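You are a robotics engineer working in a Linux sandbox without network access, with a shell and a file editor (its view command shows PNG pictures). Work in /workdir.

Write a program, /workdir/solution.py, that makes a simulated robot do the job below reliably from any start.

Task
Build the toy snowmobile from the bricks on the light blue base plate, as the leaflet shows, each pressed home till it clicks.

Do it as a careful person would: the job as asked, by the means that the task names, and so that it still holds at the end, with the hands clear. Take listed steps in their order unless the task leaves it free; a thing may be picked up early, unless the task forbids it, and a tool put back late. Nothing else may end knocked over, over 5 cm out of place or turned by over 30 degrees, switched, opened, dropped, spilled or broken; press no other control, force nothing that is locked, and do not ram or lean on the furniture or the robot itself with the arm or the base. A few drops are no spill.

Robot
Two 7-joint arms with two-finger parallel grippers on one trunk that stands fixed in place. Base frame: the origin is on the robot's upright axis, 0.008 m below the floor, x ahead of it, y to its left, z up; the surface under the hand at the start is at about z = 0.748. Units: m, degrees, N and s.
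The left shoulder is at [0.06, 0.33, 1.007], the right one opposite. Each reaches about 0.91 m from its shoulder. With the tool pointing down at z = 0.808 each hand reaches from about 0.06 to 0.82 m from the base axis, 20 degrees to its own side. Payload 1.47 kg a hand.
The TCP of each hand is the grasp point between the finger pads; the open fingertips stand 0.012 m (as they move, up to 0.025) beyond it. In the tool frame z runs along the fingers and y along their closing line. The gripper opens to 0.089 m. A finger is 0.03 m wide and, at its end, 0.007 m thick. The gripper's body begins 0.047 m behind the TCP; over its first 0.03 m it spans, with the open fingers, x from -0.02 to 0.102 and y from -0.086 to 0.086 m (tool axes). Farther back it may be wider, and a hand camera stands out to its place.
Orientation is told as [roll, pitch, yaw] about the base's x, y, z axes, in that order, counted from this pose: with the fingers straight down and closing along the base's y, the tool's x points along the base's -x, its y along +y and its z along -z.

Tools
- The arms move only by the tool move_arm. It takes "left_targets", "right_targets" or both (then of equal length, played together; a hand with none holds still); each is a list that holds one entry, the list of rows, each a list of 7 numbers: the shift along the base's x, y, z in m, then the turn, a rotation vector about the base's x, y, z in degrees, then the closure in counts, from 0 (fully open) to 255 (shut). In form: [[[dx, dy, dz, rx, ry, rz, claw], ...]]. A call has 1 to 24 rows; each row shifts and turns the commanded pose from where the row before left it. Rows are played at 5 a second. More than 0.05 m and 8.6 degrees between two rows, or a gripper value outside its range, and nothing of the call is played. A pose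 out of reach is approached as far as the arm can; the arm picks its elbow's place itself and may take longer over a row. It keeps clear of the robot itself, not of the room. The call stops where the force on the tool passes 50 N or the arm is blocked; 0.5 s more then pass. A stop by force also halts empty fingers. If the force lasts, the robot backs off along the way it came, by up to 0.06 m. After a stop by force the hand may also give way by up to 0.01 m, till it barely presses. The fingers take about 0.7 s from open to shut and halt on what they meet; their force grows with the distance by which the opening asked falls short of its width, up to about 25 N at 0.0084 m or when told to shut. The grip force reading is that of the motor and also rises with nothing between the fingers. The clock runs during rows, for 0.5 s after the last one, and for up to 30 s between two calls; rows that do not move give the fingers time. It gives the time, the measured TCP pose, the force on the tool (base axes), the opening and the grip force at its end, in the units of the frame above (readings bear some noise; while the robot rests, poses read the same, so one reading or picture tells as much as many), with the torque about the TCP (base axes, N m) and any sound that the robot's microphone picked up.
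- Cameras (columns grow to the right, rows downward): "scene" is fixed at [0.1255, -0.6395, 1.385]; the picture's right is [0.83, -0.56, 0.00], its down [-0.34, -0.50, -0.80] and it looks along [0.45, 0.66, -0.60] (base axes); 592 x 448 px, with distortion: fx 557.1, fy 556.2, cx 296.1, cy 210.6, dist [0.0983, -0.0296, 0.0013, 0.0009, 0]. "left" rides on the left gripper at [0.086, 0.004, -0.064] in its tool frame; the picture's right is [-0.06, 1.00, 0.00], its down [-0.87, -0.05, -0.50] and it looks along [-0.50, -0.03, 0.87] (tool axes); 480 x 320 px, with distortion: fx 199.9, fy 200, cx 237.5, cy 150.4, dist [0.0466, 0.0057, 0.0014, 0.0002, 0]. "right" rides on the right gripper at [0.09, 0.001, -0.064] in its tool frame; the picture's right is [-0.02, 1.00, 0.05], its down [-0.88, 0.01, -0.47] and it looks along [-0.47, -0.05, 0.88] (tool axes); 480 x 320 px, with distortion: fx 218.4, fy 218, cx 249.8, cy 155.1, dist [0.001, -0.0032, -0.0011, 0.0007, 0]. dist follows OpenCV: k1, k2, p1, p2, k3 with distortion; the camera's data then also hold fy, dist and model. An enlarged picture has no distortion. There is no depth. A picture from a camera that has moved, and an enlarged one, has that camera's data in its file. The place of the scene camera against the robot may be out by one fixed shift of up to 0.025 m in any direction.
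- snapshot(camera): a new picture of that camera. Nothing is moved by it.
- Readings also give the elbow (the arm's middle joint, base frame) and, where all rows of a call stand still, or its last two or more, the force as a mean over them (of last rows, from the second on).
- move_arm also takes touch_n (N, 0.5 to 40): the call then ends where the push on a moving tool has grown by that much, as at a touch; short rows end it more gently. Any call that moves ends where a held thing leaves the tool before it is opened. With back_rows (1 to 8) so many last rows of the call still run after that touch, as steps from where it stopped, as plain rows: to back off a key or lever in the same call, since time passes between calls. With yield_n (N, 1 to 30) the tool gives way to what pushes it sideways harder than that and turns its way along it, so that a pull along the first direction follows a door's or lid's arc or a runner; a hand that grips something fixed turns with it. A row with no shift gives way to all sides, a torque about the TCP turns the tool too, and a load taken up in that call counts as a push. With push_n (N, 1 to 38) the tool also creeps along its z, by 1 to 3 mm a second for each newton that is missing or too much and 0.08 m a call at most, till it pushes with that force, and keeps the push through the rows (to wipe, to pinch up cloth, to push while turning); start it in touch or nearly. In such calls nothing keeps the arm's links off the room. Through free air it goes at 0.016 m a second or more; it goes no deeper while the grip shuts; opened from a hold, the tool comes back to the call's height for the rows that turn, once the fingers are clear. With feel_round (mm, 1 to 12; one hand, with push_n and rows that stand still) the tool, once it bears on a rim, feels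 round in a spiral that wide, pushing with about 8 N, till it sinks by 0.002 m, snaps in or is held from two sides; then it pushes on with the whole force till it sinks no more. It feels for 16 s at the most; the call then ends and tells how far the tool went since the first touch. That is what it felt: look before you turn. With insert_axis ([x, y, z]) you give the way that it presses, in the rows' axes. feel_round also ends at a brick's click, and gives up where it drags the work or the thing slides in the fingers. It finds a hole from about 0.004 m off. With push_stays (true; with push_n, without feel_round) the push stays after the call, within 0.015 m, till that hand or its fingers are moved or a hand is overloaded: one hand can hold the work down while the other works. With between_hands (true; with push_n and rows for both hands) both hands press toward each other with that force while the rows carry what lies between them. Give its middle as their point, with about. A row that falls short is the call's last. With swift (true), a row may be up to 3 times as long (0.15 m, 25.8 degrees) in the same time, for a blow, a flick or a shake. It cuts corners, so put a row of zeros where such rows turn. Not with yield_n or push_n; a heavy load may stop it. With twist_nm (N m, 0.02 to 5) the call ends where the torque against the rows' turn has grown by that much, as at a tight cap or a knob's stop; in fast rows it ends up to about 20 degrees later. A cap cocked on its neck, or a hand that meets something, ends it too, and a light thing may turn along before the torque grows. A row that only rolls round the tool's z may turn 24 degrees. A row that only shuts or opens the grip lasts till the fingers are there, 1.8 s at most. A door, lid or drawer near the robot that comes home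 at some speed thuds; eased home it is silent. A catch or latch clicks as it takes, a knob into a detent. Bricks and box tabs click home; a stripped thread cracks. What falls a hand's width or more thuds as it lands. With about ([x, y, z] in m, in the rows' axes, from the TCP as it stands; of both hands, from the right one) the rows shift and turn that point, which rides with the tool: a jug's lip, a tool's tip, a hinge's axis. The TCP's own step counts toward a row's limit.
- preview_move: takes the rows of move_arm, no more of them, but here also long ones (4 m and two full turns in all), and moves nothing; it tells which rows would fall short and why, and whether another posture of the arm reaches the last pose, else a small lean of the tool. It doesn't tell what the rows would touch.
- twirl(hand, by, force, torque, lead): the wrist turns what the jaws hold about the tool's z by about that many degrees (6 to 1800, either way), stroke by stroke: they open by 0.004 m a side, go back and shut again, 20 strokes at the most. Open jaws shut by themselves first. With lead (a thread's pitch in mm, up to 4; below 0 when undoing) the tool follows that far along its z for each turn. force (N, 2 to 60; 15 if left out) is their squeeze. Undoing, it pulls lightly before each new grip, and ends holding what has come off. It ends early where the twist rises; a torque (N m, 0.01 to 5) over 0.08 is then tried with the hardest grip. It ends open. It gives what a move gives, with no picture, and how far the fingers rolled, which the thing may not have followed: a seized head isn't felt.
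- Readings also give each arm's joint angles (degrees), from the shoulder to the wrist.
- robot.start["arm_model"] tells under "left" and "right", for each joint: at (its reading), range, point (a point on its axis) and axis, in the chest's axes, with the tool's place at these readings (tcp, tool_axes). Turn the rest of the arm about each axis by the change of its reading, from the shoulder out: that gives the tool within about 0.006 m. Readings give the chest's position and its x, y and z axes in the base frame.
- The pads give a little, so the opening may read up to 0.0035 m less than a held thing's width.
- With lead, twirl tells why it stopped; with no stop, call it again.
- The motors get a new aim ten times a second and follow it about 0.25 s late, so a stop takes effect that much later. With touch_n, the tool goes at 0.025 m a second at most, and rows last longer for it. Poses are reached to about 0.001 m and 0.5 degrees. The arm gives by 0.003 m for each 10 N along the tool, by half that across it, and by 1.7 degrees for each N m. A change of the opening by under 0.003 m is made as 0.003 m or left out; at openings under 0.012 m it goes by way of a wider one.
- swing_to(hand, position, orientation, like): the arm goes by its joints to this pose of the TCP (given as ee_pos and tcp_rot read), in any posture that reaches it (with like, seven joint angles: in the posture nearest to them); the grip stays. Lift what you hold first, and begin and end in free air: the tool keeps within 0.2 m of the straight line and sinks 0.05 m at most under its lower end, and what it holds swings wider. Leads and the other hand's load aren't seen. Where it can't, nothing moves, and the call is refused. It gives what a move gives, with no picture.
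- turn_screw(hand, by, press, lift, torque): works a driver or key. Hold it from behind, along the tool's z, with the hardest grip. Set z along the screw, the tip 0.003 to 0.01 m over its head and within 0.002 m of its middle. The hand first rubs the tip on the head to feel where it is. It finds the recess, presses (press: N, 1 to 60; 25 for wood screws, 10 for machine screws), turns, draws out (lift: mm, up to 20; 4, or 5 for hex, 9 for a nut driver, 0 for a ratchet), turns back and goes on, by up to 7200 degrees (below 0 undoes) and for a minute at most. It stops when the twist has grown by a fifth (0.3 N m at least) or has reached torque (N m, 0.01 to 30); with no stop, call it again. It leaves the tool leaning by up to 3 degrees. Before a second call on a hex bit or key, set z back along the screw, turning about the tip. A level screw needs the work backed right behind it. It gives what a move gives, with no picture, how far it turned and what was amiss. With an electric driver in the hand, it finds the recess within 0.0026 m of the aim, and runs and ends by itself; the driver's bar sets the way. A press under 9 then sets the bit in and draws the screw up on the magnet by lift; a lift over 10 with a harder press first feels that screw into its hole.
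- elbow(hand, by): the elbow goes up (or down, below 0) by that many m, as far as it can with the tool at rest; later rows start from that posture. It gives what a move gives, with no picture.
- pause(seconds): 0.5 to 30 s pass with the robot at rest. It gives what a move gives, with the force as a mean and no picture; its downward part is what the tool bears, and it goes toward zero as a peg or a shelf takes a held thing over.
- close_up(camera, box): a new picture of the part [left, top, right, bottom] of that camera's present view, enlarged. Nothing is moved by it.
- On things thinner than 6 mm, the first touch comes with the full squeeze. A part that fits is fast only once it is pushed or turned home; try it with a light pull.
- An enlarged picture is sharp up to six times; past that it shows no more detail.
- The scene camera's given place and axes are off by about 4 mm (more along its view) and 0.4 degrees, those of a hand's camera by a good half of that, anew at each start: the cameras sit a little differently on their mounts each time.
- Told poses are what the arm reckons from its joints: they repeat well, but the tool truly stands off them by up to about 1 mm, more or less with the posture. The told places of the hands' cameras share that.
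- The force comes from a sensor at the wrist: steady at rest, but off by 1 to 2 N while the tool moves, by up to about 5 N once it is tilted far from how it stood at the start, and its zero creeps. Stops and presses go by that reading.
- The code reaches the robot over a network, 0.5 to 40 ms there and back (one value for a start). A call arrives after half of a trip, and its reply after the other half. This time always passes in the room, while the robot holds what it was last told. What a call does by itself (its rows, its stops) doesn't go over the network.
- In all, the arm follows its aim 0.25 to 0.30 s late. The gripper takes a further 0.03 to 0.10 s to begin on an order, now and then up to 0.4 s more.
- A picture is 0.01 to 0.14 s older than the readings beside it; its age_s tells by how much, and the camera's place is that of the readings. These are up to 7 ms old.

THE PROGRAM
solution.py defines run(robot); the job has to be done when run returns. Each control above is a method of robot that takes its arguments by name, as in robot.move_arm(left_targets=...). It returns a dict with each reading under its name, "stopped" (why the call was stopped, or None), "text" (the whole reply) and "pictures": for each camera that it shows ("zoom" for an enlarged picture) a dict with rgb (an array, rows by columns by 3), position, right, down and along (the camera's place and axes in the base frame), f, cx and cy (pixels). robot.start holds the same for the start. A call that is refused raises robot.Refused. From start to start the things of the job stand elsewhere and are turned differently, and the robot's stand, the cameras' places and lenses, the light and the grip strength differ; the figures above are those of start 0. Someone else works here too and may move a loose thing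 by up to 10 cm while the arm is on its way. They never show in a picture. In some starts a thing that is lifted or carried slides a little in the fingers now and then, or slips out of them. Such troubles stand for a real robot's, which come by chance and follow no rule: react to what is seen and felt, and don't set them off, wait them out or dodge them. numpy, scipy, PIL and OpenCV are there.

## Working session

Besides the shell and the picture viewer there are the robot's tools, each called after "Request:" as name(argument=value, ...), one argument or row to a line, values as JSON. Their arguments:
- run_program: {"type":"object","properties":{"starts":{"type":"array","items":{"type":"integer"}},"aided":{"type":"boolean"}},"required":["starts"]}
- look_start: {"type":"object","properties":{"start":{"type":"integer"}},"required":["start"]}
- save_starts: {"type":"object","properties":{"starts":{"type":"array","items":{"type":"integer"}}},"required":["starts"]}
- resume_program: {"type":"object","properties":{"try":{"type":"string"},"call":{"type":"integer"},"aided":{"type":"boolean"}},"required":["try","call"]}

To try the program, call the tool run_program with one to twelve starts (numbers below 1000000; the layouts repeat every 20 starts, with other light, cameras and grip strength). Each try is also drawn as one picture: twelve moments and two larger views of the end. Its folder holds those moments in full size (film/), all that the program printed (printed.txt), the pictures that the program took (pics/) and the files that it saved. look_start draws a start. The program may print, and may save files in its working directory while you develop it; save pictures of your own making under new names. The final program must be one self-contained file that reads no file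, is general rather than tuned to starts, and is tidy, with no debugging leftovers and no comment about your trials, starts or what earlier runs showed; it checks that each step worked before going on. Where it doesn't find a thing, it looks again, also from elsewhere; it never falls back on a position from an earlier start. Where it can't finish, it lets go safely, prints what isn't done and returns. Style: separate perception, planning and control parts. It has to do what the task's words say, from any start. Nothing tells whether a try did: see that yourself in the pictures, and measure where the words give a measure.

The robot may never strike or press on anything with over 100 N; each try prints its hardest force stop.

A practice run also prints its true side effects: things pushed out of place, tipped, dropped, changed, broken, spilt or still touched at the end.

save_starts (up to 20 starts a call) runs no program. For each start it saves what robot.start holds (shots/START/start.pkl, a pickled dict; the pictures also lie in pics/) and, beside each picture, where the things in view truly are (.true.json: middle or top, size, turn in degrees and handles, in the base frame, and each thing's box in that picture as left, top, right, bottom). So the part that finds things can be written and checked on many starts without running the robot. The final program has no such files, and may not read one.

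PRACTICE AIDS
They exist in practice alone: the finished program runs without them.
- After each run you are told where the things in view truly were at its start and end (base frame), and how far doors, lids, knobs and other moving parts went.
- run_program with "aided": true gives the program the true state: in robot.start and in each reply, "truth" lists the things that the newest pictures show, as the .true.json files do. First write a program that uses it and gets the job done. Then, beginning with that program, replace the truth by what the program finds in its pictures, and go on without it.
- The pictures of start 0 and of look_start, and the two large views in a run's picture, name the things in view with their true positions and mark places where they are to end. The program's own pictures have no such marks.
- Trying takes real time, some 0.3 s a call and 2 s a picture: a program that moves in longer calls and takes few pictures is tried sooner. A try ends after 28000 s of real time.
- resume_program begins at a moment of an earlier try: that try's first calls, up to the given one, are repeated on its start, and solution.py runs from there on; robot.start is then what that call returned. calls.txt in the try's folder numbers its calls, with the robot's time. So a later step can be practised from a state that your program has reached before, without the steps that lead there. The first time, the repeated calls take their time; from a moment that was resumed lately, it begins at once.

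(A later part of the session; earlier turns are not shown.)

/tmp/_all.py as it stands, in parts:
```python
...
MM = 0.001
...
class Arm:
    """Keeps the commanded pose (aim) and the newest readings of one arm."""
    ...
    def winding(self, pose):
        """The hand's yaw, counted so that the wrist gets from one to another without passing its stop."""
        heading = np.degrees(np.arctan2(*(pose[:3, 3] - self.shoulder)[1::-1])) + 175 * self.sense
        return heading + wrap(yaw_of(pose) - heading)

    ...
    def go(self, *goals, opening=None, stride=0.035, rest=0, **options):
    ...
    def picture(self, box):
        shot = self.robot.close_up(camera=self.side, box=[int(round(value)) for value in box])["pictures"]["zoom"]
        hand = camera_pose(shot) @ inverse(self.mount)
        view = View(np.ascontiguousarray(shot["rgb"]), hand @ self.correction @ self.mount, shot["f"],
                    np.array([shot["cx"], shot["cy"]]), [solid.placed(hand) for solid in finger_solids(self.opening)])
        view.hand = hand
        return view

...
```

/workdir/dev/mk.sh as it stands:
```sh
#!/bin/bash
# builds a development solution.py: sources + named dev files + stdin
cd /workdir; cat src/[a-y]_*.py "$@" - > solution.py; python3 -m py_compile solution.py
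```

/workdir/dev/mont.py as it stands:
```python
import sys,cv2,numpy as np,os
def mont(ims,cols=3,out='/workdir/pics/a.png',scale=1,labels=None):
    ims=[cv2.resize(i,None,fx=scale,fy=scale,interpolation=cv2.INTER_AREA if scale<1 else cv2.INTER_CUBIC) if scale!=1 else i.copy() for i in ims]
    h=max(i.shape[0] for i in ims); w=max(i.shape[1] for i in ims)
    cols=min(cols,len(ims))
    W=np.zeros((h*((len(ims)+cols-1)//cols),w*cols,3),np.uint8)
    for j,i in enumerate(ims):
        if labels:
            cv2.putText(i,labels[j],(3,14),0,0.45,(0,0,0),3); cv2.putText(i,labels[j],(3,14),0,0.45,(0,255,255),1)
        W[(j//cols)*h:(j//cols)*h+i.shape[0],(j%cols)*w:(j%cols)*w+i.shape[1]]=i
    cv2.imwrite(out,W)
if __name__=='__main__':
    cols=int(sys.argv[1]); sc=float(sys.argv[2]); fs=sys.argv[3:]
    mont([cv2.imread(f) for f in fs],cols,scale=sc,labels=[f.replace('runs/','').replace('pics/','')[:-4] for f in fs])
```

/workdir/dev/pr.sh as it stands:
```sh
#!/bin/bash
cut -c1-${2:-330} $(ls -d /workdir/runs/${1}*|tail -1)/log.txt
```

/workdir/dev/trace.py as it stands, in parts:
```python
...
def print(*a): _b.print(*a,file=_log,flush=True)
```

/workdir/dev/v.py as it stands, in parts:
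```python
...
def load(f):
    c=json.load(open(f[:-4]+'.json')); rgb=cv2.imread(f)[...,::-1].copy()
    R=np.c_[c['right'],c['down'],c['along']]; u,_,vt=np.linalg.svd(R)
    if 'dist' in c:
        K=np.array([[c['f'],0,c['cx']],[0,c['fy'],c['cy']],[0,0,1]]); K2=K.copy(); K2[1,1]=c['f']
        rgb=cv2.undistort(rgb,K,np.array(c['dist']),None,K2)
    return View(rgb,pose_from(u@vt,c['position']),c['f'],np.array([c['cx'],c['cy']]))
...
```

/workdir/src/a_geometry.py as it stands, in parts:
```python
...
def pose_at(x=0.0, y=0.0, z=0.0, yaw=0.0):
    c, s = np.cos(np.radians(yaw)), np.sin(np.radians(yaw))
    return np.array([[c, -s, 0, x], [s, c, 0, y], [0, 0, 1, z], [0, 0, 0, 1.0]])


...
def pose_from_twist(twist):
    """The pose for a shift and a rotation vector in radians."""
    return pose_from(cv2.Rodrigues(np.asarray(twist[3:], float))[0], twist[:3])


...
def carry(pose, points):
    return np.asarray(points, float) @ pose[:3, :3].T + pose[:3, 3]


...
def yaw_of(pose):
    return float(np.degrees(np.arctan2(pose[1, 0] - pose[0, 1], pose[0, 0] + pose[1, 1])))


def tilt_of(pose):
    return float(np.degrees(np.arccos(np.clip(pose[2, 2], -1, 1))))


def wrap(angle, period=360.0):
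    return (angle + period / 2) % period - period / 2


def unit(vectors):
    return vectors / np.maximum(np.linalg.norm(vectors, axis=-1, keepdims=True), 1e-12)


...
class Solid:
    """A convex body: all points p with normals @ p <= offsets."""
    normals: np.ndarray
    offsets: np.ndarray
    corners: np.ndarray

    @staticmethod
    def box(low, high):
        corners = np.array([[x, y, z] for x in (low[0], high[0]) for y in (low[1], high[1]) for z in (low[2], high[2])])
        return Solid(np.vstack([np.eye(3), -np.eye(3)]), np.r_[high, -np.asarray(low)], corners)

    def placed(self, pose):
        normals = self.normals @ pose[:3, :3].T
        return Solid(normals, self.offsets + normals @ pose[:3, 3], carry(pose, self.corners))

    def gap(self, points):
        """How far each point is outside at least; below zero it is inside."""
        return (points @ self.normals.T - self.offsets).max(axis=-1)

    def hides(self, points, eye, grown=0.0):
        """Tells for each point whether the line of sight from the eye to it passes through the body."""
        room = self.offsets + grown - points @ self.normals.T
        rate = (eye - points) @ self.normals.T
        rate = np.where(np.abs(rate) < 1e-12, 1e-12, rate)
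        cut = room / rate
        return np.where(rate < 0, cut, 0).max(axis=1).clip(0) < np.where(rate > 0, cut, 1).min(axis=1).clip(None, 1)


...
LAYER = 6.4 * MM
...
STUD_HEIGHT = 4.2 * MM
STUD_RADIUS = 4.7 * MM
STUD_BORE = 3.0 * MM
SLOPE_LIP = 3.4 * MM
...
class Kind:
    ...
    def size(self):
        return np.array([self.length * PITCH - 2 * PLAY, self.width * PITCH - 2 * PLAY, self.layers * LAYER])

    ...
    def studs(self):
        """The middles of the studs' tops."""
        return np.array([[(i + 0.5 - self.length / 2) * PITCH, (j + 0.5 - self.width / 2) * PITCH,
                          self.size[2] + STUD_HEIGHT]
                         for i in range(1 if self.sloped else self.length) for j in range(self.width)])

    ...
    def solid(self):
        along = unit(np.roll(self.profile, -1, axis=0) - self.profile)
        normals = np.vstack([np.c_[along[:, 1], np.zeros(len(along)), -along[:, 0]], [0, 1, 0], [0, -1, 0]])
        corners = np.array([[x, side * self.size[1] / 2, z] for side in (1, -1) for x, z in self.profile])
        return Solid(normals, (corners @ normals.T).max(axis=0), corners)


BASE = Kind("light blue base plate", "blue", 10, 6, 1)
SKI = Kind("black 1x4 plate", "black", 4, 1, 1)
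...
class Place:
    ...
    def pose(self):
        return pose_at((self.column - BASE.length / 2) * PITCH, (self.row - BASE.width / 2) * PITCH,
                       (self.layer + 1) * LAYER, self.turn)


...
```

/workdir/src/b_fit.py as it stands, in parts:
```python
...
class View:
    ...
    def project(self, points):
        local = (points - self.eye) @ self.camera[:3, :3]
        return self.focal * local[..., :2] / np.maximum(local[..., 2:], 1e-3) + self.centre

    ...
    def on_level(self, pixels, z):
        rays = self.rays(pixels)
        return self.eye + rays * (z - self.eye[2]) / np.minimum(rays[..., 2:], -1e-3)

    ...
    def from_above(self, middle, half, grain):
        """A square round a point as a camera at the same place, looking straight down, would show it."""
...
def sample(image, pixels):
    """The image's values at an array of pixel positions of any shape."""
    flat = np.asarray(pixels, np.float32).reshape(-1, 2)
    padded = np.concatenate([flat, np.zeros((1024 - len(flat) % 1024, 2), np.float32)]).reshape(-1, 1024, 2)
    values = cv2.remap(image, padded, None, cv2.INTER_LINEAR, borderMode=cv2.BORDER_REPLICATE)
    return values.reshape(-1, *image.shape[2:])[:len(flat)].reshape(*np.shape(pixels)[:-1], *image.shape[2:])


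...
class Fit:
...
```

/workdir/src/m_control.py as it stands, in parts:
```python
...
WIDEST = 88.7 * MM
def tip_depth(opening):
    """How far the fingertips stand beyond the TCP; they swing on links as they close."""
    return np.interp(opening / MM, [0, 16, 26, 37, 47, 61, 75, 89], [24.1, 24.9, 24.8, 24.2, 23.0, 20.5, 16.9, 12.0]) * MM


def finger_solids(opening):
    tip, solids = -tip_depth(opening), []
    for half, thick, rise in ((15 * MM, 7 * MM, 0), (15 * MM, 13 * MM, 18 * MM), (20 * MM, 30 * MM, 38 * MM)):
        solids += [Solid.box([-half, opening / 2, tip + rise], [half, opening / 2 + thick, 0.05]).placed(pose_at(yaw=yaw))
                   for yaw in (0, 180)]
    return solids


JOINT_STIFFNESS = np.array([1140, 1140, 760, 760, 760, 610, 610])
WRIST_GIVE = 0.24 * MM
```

View /workdir/pics/a.png

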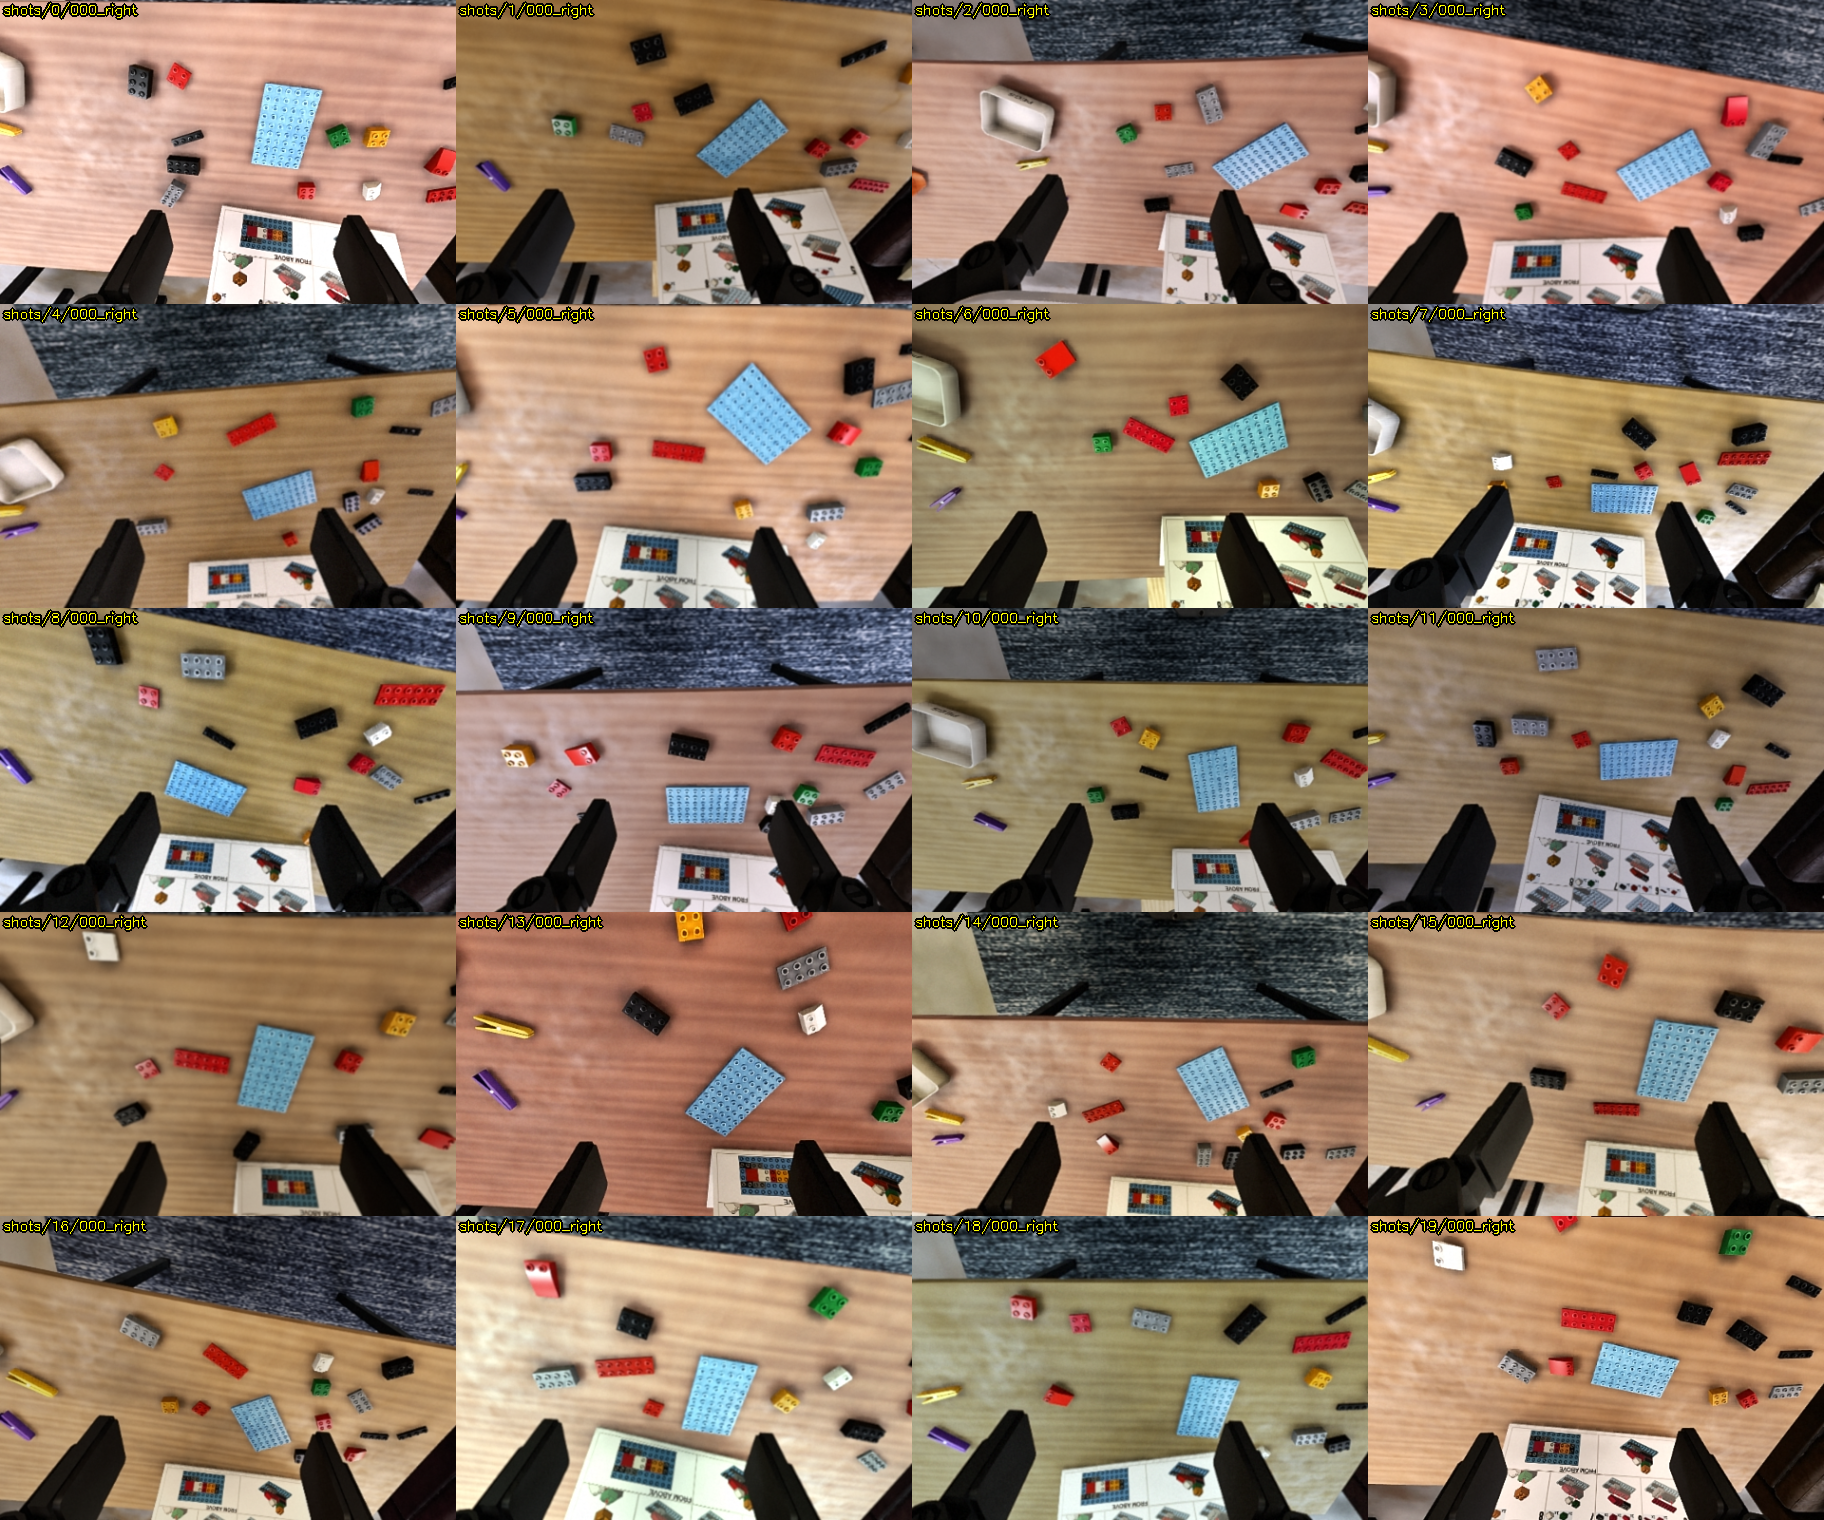

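```bash
cd /workdir && sed -i 's/^STUD_RADIUS = 4.7/STUD_RADIUS = 4.65/; s/^STUD_BORE = 3.0/STUD_BORE = 2.9/' src/a_geometry.py && cat > /tmp/t.py <<'EOF'
exec(open('/workdir/dev/v.py').read())
import pickle,types
M=[]
for i in range(20):
    s=pickle.load(open(f'shots/{i}/start.pkl','rb'))
    for k in ('left','right'):
        a=Arm(types.SimpleNamespace(start=s),k); m=a.mount
        M.append([*m[:3,3]*1000,np.degrees(np.arctan2(m[0,2],-m[2,2])),np.degrees(m[1,2]),a.lens['f'],*a.pose[:3,3]*[1,a.sense,1],yaw_of(a.pose),tilt_of(a.pose),s[k+'_joint angles'][6],a.winding(a.pose)])
M=np.array(M); print(M.min(0)); print(M.max(0)); print(np.sort(M[:,-2]))
EOF
python3 /tmp/t.py; dev/mk.sh dev/trace.py <<'EOF'
def run(robot):
    l,r=Arm(robot,'left'),Arm(robot,'right')
    g=pose_at(0.36,0.12,1.10,-90)@pose_from_twist([0,0,0,0,np.radians(-55),0])
    print(robot.preview_move(left_targets=[[[0,0,0,0,0,-90,0]]]))
    rep=robot.swing_to(hand='left',position=list(g[:3,3]),orientation=list(Rotation.from_matrix(g[:3,:3]).as_euler('xyz',degrees=True)))
    print(rep['text'])
    for yaw,w in ((0,0.048),(-90,0.048),(-90,0.0887),(-90,0.009),(-180,0.032)):
        r.go(pose_at(0.36,-0.22,0.98,yaw),opening=w,rest=3)
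        l.picture([120,60,360,220]); l.picture([160,130,320,236])
        print(r.pose.tolist(), r.reading['right_joint angles'])
    l.picture([0,0,480,320])
EOF
```

```text
[ -95.7019   -5.5      62.7      25.9692   -3.7982  193.5       0.3745    0.0429    0.9858   -0.4       0.     -154.7      -0.4   ]
[-81.9924   6.9     69.8551  35.7937   4.0053 262.3      0.4975   0.4      1.0915   0.2001   0.2236 156.8    360.    ]
[-154.7 -152.  -150.7 -150.6 -150.5 -150.4 -150.4 -150.4 -150.3 -150.1 -150.1 -149.8 -149.3 -149.1 -149.  -148.6 -148.5 -148.4 -147.9 -146.3 -146.3 -146.2 -146.2 -145.5 -145.5 -145.4 -144.1 -143.1
 -143.  -142.6 -141.9 -141.5 -141.4 -141.4 -140.5 -140.2 -139.6 -138.9 -129.8  156.8]
```

Request:
run_program(
  starts=[20],
  aided=true,
)

```text
start 20: the program ran to its end; ended at 19 s after 18 calls; force stops 0; side effects: none; picture: runs/012_start20/film.png
truly, at the start (base frame, m): light blue base plate middle [0.51, -0.061, 0.753], turned 173.0 degrees; black one-by-four building plate middle [0.419, 0.22, 0.753], turned 109.0 degrees; black one-by-four building plate middle [0.529, -0.244, 0.753], turned 109.0 degrees; grey two-by-four building plate middle [0.454, 0.316, 0.753], turned 106.0 degrees; black two-by-four brick middle [0.587, -0.258, 0.759], turned 84.0 degrees; grey two-by-four brick middle [0.663, -0.294, 0.759], turned -34.0 degrees; red two-by-six building plate middle [0.652, 0.303, 0.753], turned 104.0 degrees; red two-by-two building plate middle [0.413, -0.243, 0.753], turned 55.0 degrees; black two-by-three brick middle [0.42, -0.308, 0.759], turned 162.0 degrees; red two-by-two brick middle [0.647, -0.002, 0.759], turned 92.0 degrees; red two-by-three sloped brick middle [0.572, 0.243, 0.759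], turned 163.0 degrees; white two-by-two sloped brick middle [0.644, 0.135, 0.759], turned 100.0 degrees; green two-by-two brick middle [0.519, 0.037, 0.759], turned 118.0 degrees; yellow two-by-two brick middle [0.52, 0.104, 0.759], turned -88.0 degrees; leaflet middle [0.834, 0.003, 0.88], turned -101.0 degrees
truly, at the end (base frame, m): light blue base plate middle [0.51, -0.061, 0.753], turned 173.0 degrees; black one-by-four building plate middle [0.419, 0.22, 0.753], turned 109.0 degrees; black one-by-four building plate middle [0.529, -0.244, 0.753], turned 109.0 degrees; grey two-by-four building plate middle [0.454, 0.316, 0.753], turned 106.0 degrees; black two-by-four brick middle [0.587, -0.258, 0.759], turned 84.0 degrees; grey two-by-four brick middle [0.663, -0.294, 0.759], turned -34.0 degrees; red two-by-six building plate middle [0.652, 0.303, 0.753], turned 104.0 degrees; red two-by-two building plate middle [0.413, -0.243, 0.753], turned 55.0 degrees; black two-by-three brick middle [0.42, -0.308, 0.759], turned 162.0 degrees; red two-by-two brick middle [0.647, -0.002, 0.759], turned 92.0 degrees; red two-by-three sloped brick middle [0.572, 0.243, 0.759], turned 163.0 degrees; white two-by-two sloped brick middle [0.644, 0.135, 0.759], turned 100.0 degrees; green two-by-two brick middle [0.519, 0.037, 0.759], turned 118.0 degrees; yellow two-by-two brick middle [0.52, 0.104, 0.759], turned -88.0 degrees; white peg tub middle [0.403, -0.578, 0.766], turned -117.0 degrees
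```

```bash
cd /workdir && dev/pr.sh 012 300 | grep -v '^\[\[' | head -30 | grep -v '^right_\|^chest'; cat > /tmp/t.py <<'EOF'
exec(open('/workdir/dev/v.py').read())
fs=sorted(glob.glob('runs/012*/pics/*zoom.png'))
P=[np.array(eval(l[:l.index(']]')+2])) for l in open(glob.glob('runs/012*/log.txt')[0]) if l.startswith('[[')]
ims=[]
for i,f in enumerate(fs):
    if i not in (0,2,4,6,8,10): continue
    v=load(f); im=cv2.resize((255*(v.rgb[...,::-1]/255)**0.6).astype(np.uint8),None,fx=1.5,fy=1.5,interpolation=cv2.INTER_CUBIC); p=P[min(i//2,4)]
    for x in range(-100,101,20):
        for z in range(-20,261,20):
            q=v.project(p[:3,3]+np.array([x,0,z])*MM)*1.5
            cv2.circle(im,(int(q[0]),int(q[1])),2 if x%100==0 and z%100==0 else 1,(0,0,255) if x==0 or z==0 else (0,255,0),-1)
    ims.append(im[::-1,::-1])
cv2.imwrite('pics/a.png',np.vstack([np.hstack(ims[i:i+2]) for i in (0,2,4)]))
EOF
python3 /tmp/t.py
```

```text
{'stopped': None, 'text': "left hand would fall short: row 1 (row 1: the arm would meet the robot's body; short by 0.0 m and 3.0 degrees; another posture of the arm reaches the last pose)", 'left hand would fall short': "row 1 (row 1: the arm would meet the robot's body; short by 0.0 m and 3.0 degre
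t: 5.3
left_ee_pos: [0.3597, 0.1201, 1.1]
left_tcp_rot: [0.1, -54.9, -90.3]
left_contact_force: [-0.4, -0.1, -0.6]
left_moment: [-0.06, -0.04, 0.05]
left_grip_width: 0.0889
left_finger_force: 0.1
left_joint angles: [-6.6, -35.0, 7.7, 140.8, 60.3, 82.3, 75.8]
left_elbow: [-0.064, 0.309, 1.277]
  [3] r [ 360.3 -219.8  979.9] [0.0,0.0,0.0] d[ 0.3  0.2 -0.1] F[0.1,0.1,0.1] w48.4   
  [6] r [ 360.8 -219.7  980.3] [0.0,0.1,-89.9] d[0.8 0.3 0.3] F[0.0,0.1,-0.4] w48.4   
  [9] r [ 360.8 -219.7  980.3] [0.0,0.1,-89.9] d[0.8 0.3 0.3] F[0.0,-0.1,-0.2] w88.4   
  [12] r [ 360.8 -219.7  980.3] [0.0,0.1,-89.9] d[0.8 0.3 0.3] F[0.2,0.0,-0.1] w9.7   
  [15] r [ 360.7 -220.1  979.5] [-0.2,0.0,180.0] d[ 0.7 -0.1 -0.5] F[-0.1,0.2,0.1] w31.7   
```

View /workdir/pics/a.png

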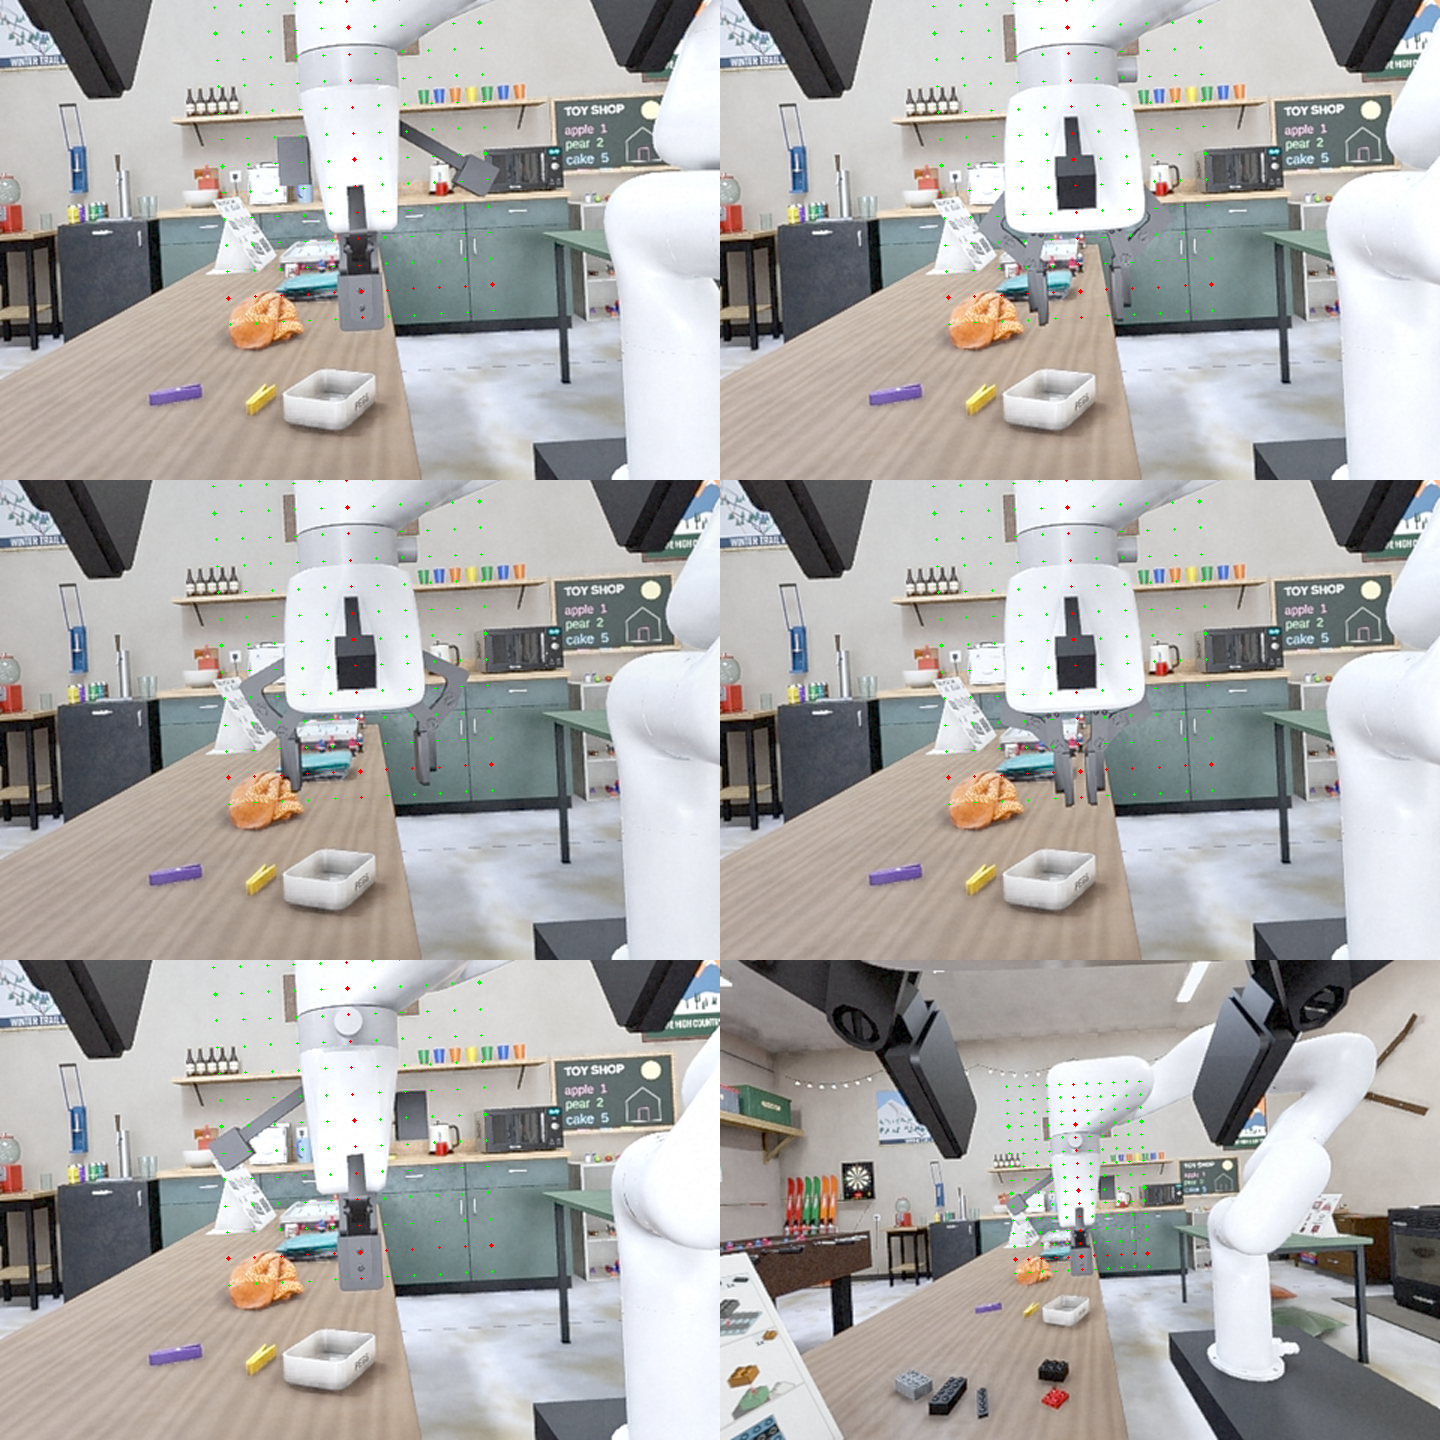

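```bash
cd /workdir && cat > src/c_scene.py <<'EOF'


# ---------------------------------------------------------------------------------------------------------------
# Perception: the table, the base plate, the leaflet and loose bricks
# ---------------------------------------------------------------------------------------------------------------

def tint_of(rgb):
    """Brightness, blue against red, and green against both, on a scale where a change of light only adds."""
    red, green, blue = np.moveaxis(np.log(np.asarray(rgb, np.float32) + 12), -1, 0)
    return np.stack([(red + green + blue) / 3, blue - red, green - (red + blue) / 2], axis=-1)


def disc(radius):
    return cv2.getStructuringElement(cv2.MORPH_ELLIPSE, (2 * int(radius) + 1,) * 2)


def outlines(mask):
    return [contour[:, 0] for contour in
            cv2.findContours(mask.astype(np.uint8), cv2.RETR_EXTERNAL, cv2.CHAIN_APPROX_NONE)[0]]


def silhouette(view, solids, grown=0):
    mask = np.zeros(view.rgb.shape[:2], np.uint8)
    for solid in solids:
        pixels = view.project(solid.corners).clip(-2e4, 2e4)
        cv2.fillConvexPoly(mask, cv2.convexHull(np.round(pixels).astype(np.int32)), 1)
    return cv2.dilate(mask, disc(grown)) > 0


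class Overview:
    """A wide picture seen as a map of the table: where wood shows, and where something else does."""
    GRAIN = 2.5 * MM

    def __init__(self, view, height):
        self.view, self.height = view, height
        ahead = view.on_level(view.centre, height)
        self.plan = view.from_above(ahead, 0.5, self.GRAIN)
        self.open = self.plan.known & ~silhouette(self.plan, view.blockers, 8)
        self.tint = tint_of(self.plan.rgb)
        middle = np.pad(np.ones((len(self.open) - 240,) * 2, bool), 120)
        warm = self.tint[self.open & middle]
        self.wood_tint = np.median(warm[warm[:, 1] <= np.percentile(warm[:, 1], 60)], axis=0)
        off = np.abs(self.tint - self.wood_tint)
        wood = (self.open & (off < [0.55, 0.2, 0.1]).all(axis=2)).astype(np.float32)
        for _ in range(2):
            usual = cv2.blur(self.tint * wood[..., None], (41, 41)) / (cv2.blur(wood, (41, 41))[..., None] + 1e-4)
            self.oddness = np.linalg.norm((self.tint - usual) / [0.3, 0.16, 0.1], axis=2)
            wood = (self.open & (self.oddness < 0.7)).astype(np.float32)
        wood = cv2.morphologyEx(wood.astype(np.uint8), cv2.MORPH_OPEN, disc(5))
        rim = cv2.convexHull(max(outlines(wood), key=cv2.contourArea, default=np.zeros((1, 2), np.int32)))
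        self.table = cv2.fillConvexPoly(np.zeros_like(wood), rim, 1) > 0
        self.rim = self.plan.on_level(rim[:, 0], height)[:, :2]

    def spots(self, known):
        """The middles and sizes of the patches on the table that none of the known solids accounts for."""
        inside = cv2.erode(self.table.astype(np.uint8), disc(2)) > 0
        odd = inside & self.open & (self.oddness > 1) & ~silhouette(self.plan, known, 3)
        odd = cv2.morphologyEx(odd.astype(np.uint8), cv2.MORPH_CLOSE, disc(1))
        odd = cv2.morphologyEx(odd, cv2.MORPH_OPEN, disc(2))
        patches = [patch for patch in outlines(odd) if cv2.contourArea(patch) * self.GRAIN ** 2 > (16 * MM) ** 2]
        circles = [cv2.minEnclosingCircle(patch) for patch in sorted(patches, key=cv2.contourArea, reverse=True)]
        return [(self.plan.on_level(middle, self.height + 8 * MM), radius * self.GRAIN) for middle, radius in circles]

    def plate_guesses(self):
        """Poses of the light blue patches, the one most like the base plate in size first."""
        off = self.tint - self.wood_tint
        blue = self.open & self.table & (off[..., 1] > 0.55) & (self.tint[..., 1] > 0.15) & (off[..., 0] > -0.5)
        blue = cv2.morphologyEx(cv2.morphologyEx(blue.astype(np.uint8), cv2.MORPH_CLOSE, disc(2)), cv2.MORPH_OPEN, disc(3))
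        guesses = []
        for patch in outlines(blue):
            points = self.plan.on_level(patch, self.height + LAYER)[:, :2]
            (x, y), sides, yaw = cv2.minAreaRect(points.astype(np.float32))
            misfit = np.abs(np.sort(sides)[::-1] / BASE.size[:2] - 1).max()
            if misfit < 0.35:
                guesses.append((misfit, pose_at(x, y, self.height, yaw + 90 * (sides[1] > sides[0]))))
        return [pose for _, pose in sorted(guesses, key=lambda pair: pair[0])]


BOARD_WIDTH, BOARD_HEIGHT, BOARD_LEAN, BOARD_DEPTH = 0.42, 0.265, 0.135, 0.195
BOARD = Solid.prism([(0, 0), (BOARD_DEPTH, 0), (BOARD_LEAN, BOARD_HEIGHT)], BOARD_WIDTH)


def find_board(overviews):
    """The pose of the leaflet's foot: where paper lies just inside its lower border, and wood just outside."""
    rise, half = np.array([BOARD_LEAN, 0, BOARD_HEIGHT]), BOARD_WIDTH / 2
    border = [([0, y, 0], unit(rise)) for y in np.linspace(-0.95 * half, 0.95 * half, 16)]
    border += [([0, side * half, 0] + part * rise, [0, -side, 0]) for side in (-1, 1) for part in (0.04, 0.1, 0.2, 0.3)]
    points, inward = (np.array(column) for column in zip(*border))
    papers = []
    for overview in overviews:
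        off = overview.tint - overview.wood_tint
        paper = (off[..., 0] > 0.1) & (off[..., 1] > 0.15) & (overview.tint[..., 1] < 0.2)
        wood = (np.abs(off) < [0.55, 0.17, 0.1]).all(axis=2) & ~paper
        papers.append(cv2.blur((np.dstack([paper, wood]) & overview.open[..., None]).astype(np.float32), (3, 3)))
    best, merit = np.array([0.75, 0.0, 0.0]), 0.0
    for spans, steps, inset in (((0.3, 0.4, 45), (0.012, 0.02, 3), 9 * MM), ((0.012, 0.024, 3), (0.003, 0.004, 1), 5 * MM)):
        xs, ys, yaws = (middle + np.arange(-span, span + step / 2, step) for middle, span, step in zip(best, spans, steps))
        places = np.array([(x, y, overviews[0].height) for x in xs for y in ys])
        merits = np.zeros((len(yaws), len(places)))
        for row, yaw in zip(merits, yaws):
            inner, outer = (places[:, None] + carry(pose_at(yaw=yaw), points + way * inset * inward) for way in (1, -1))
            row += np.max([sample(paper, overview.plan.project(inner))[..., 0]
                           * sample(paper, overview.plan.project(outer))[..., 1]
                           for paper, overview in zip(papers, overviews)], axis=0).mean(axis=1)
        turn, place = np.unravel_index(merits.argmax(), merits.shape)
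        best, merit = np.r_[places[place, :2], yaws[turn]], merits.max()
    return Fit(pose_at(*best[:2], overviews[0].height, best[2]), merit, len(points))
EOF
python3 - <<'EOF'
s=open('/workdir/src/a_geometry.py').read()
old=s[s.index("        along = unit(np.roll(self.profile"):s.index("BASE = Kind")]
s=s.replace(old,'''        return Solid.prism(self.profile, self.size[1])

    @cached_property
    def hull(self):
        """Its body with room for the studs."""
        return Solid.prism(self.profile + (self.profile == self.size[2]) * [0, STUD_HEIGHT], self.size[1])


''')
old=s[s.index("    @staticmethod\n    def box"):s.index("    def placed(self, pose):")]
s=s.replace(old,'''    @staticmethod
    def prism(profile, width):
        """The body with this side, given as x and z anticlockwise, and this width along y."""
        along = unit(np.roll(profile, -1, axis=0) - np.asarray(profile, float))
        normals = np.vstack([np.c_[along[:, 1], np.zeros(len(along)), -along[:, 0]], [0, 1, 0], [0, -1, 0]])
        corners = np.array([[x, side * width / 2, z] for side in (1, -1) for x, z in profile])
        return Solid(normals, (corners @ normals.T).max(axis=0), corners)

    @staticmethod
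    def box(low, high):
        side = [(low[0], low[2]), (high[0], low[2]), (high[0], high[2]), (low[0], high[2])]
        return Solid.prism(side, high[1] - low[1]).placed(pose_at(y=(low[1] + high[1]) / 2))

''')
open('/workdir/src/a_geometry.py','w').write(s)
s=open('/workdir/src/m_control.py').read()
old=s[s.index("def finger_solids"):s.index("JOINT_STIFFNESS = ")]
s=s.replace(old,'''def finger_solids(opening):
    tip, solids = -tip_depth(opening), []
    for half, thick, low, high in MM * np.array([(15, 7, 0, 12), (15, 13, 12, 38), (13, 25, 36, 55), (8, 45, 50, 70)]):
        finger = Solid.box([-half, opening / 2, tip + low], [half, opening / 2 + thick, tip + high])
        solids += [finger, finger.placed(pose_at(yaw=180))]
    return solids


''')
open('/workdir/src/m_control.py','w').write(s)
EOF
cat > dev/t_scene.py <<'EOF'
exec(open('/workdir/dev/v.py').read())
import pickle,types,time
ims=[]
for i in range(20):
    s=pickle.load(open(f'shots/{i}/start.pkl','rb')); T={}
    for f in glob.glob(f'shots/{i}/pics/*.true.json'):
        d=json.load(open(f))
        for t in (d if isinstance(d,list) else d['things']): T[(t['name'],tuple(t['centre']))]=t
    T=list(T.values()); base=[t for t in T if 'base' in t['name']][0]; leaf=[t for t in T if t['name']=='leaflet']
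    ovs=[]
    for k in ('left','right'):
        a=Arm(types.SimpleNamespace(start=s),k); v=load(f'shots/{i}/pics/000_{k}.png'); v.blockers=[x.placed(a.pose) for x in finger_solids(WIDEST)]
        ovs.append(Overview(v,base['foot_top_z'][0]))
    t0=time.time(); b=find_board(ovs); t1=time.time()
    c=carry(b.pose,[BOARD_DEPTH/2,0,0])
    g=[np.round([*(p[:2,3]-base['centre'][:2])*1000,wrap(yaw_of(p)-base['yaw'],180)]).tolist() for o in ovs for p in o.plate_guesses()]
    known=[BOARD.placed(b.pose),BASE.hull.placed(pose_at(*base['centre'][:2],base['foot_top_z'][0],base['yaw']))]
    sp=[o.spots(known) for o in ovs]; al=sp[0]+sp[1]
    miss=[t['name'] for t in T if ('brick' in t['name'] or 'building' in t['name']) and not any(np.linalg.norm(p[:2]-t['centre'][:2])<r for p,r in al)]
    extra=sum(not any(np.linalg.norm(p[:2]-t['centre'][:2])<r for t in T) for p,r in al)
    print(i,'board',round(b.support,2),[np.round([*(c[:2]-l['centre'][:2])*1000,wrap(yaw_of(b.pose)-l['yaw']-90)]).tolist() for l in leaf],round(t1-t0,1),'plate',g,'extra',extra,miss)
    for o,ss in zip(ovs,sp):
        im=o.plan.rgb[...,::-1].copy(); im[~o.open]//=4; im[~o.table]//=2
        for p,r in ss: cv2.circle(im,tuple(o.plan.project(p).astype(int).tolist()),int(r/o.GRAIN)+2,(0,255,0),1)
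        cv2.polylines(im,outlines(silhouette(o.plan,known)),True,(255,0,255),1)
        ims.append(im[:,60:340])
cv2.imwrite('pics/a.png',np.vstack([np.hstack(ims[i:i+8]) for i in range(0,40,8)]))
EOF
python3 dev/t_scene.py
```

```text
0 board 0.93 [] 0.2 plate [[-2.0, 2.0, -1.0]] extra 6 []
1 board 0.7 [[3.0, -8.0, -1.0]] 0.2 plate [[-1.0, -0.0, -1.0], [-4.0, -6.0, -0.0]] extra 3 []
2 board 0.68 [] 0.2 plate [[-5.0, 2.0, -2.0], [-2.0, -7.0, -1.0]] extra 2 []
3 board 0.78 [] 0.2 plate [[-6.0, -1.0, 1.0], [-3.0, -1.0, -0.0]] extra 4 []
4 board 0.83 [] 0.2 plate [[-8.0, 3.0, 0.0], [-3.0, -1.0, 0.0]] extra 3 []
5 board 0.49 [[-2.0, -5.0, 0.0]] 0.2 plate [[-4.0, 4.0, 1.0], [-3.0, -4.0, -0.0]] extra 4 ['black one-by-four building plate']
6 board 0.71 [[-7.0, -496.0, -1.0]] 0.2 plate [[-3.0, -0.0, 0.0]] extra 7 []
7 board 0.69 [] 0.2 plate [[-1.0, -3.0, 1.0]] extra 5 ['yellow two-by-two brick']
8 board 0.66 [] 0.2 plate [[-1.0, -1.0, 1.0]] extra 5 []
9 board 0.7 [] 0.2 plate [[-4.0, 23.0, -1.0], [-6.0, -3.0, 1.0]] extra 2 ['black one-by-four building plate']
10 board 0.74 [] 0.2 plate [[-6.0, -6.0, 1.0]] extra 6 []
11 board 0.91 [] 0.2 plate [[-2.0, -2.0, -0.0], [-1.0, -1.0, -0.0]] extra 2 []
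12 board 0.81 [] 0.2 plate [[-5.0, 1.0, -0.0], [-3.0, -2.0, -0.0]] extra 6 []
13 board 0.69 [] 0.2 plate [[-16.0, 10.0, 1.0], [-1.0, 0.0, 0.0]] extra 2 ['red two-by-two building plate']
14 board 0.8 [] 0.2 plate [[-1.0, -3.0, 0.0]] extra 5 []
15 board 0.84 [] 0.2 plate [[-7.0, 8.0, -0.0], [-1.0, -2.0, 0.0]] extra 6 []
16 board 0.77 [] 0.2 plate [[1.0, 2.0, -0.0]] extra 3 []
17 board 0.6 [[43.0, 545.0, 12.0]] 0.2 plate [[-6.0, -3.0, -0.0], [-7.0, -3.0, -0.0]] extra 4 []
18 board 0.79 [] 0.2 plate [[-3.0, 6.0, 3.0], [-6.0, -10.0, 0.0]] extra 3 []
19 board 0.63 [[1.0, 2.0, 0.0]] 0.2 plate [[0.0, 1.0, -0.0], [-2.0, -1.0, -0.0]] extra 2 []
```

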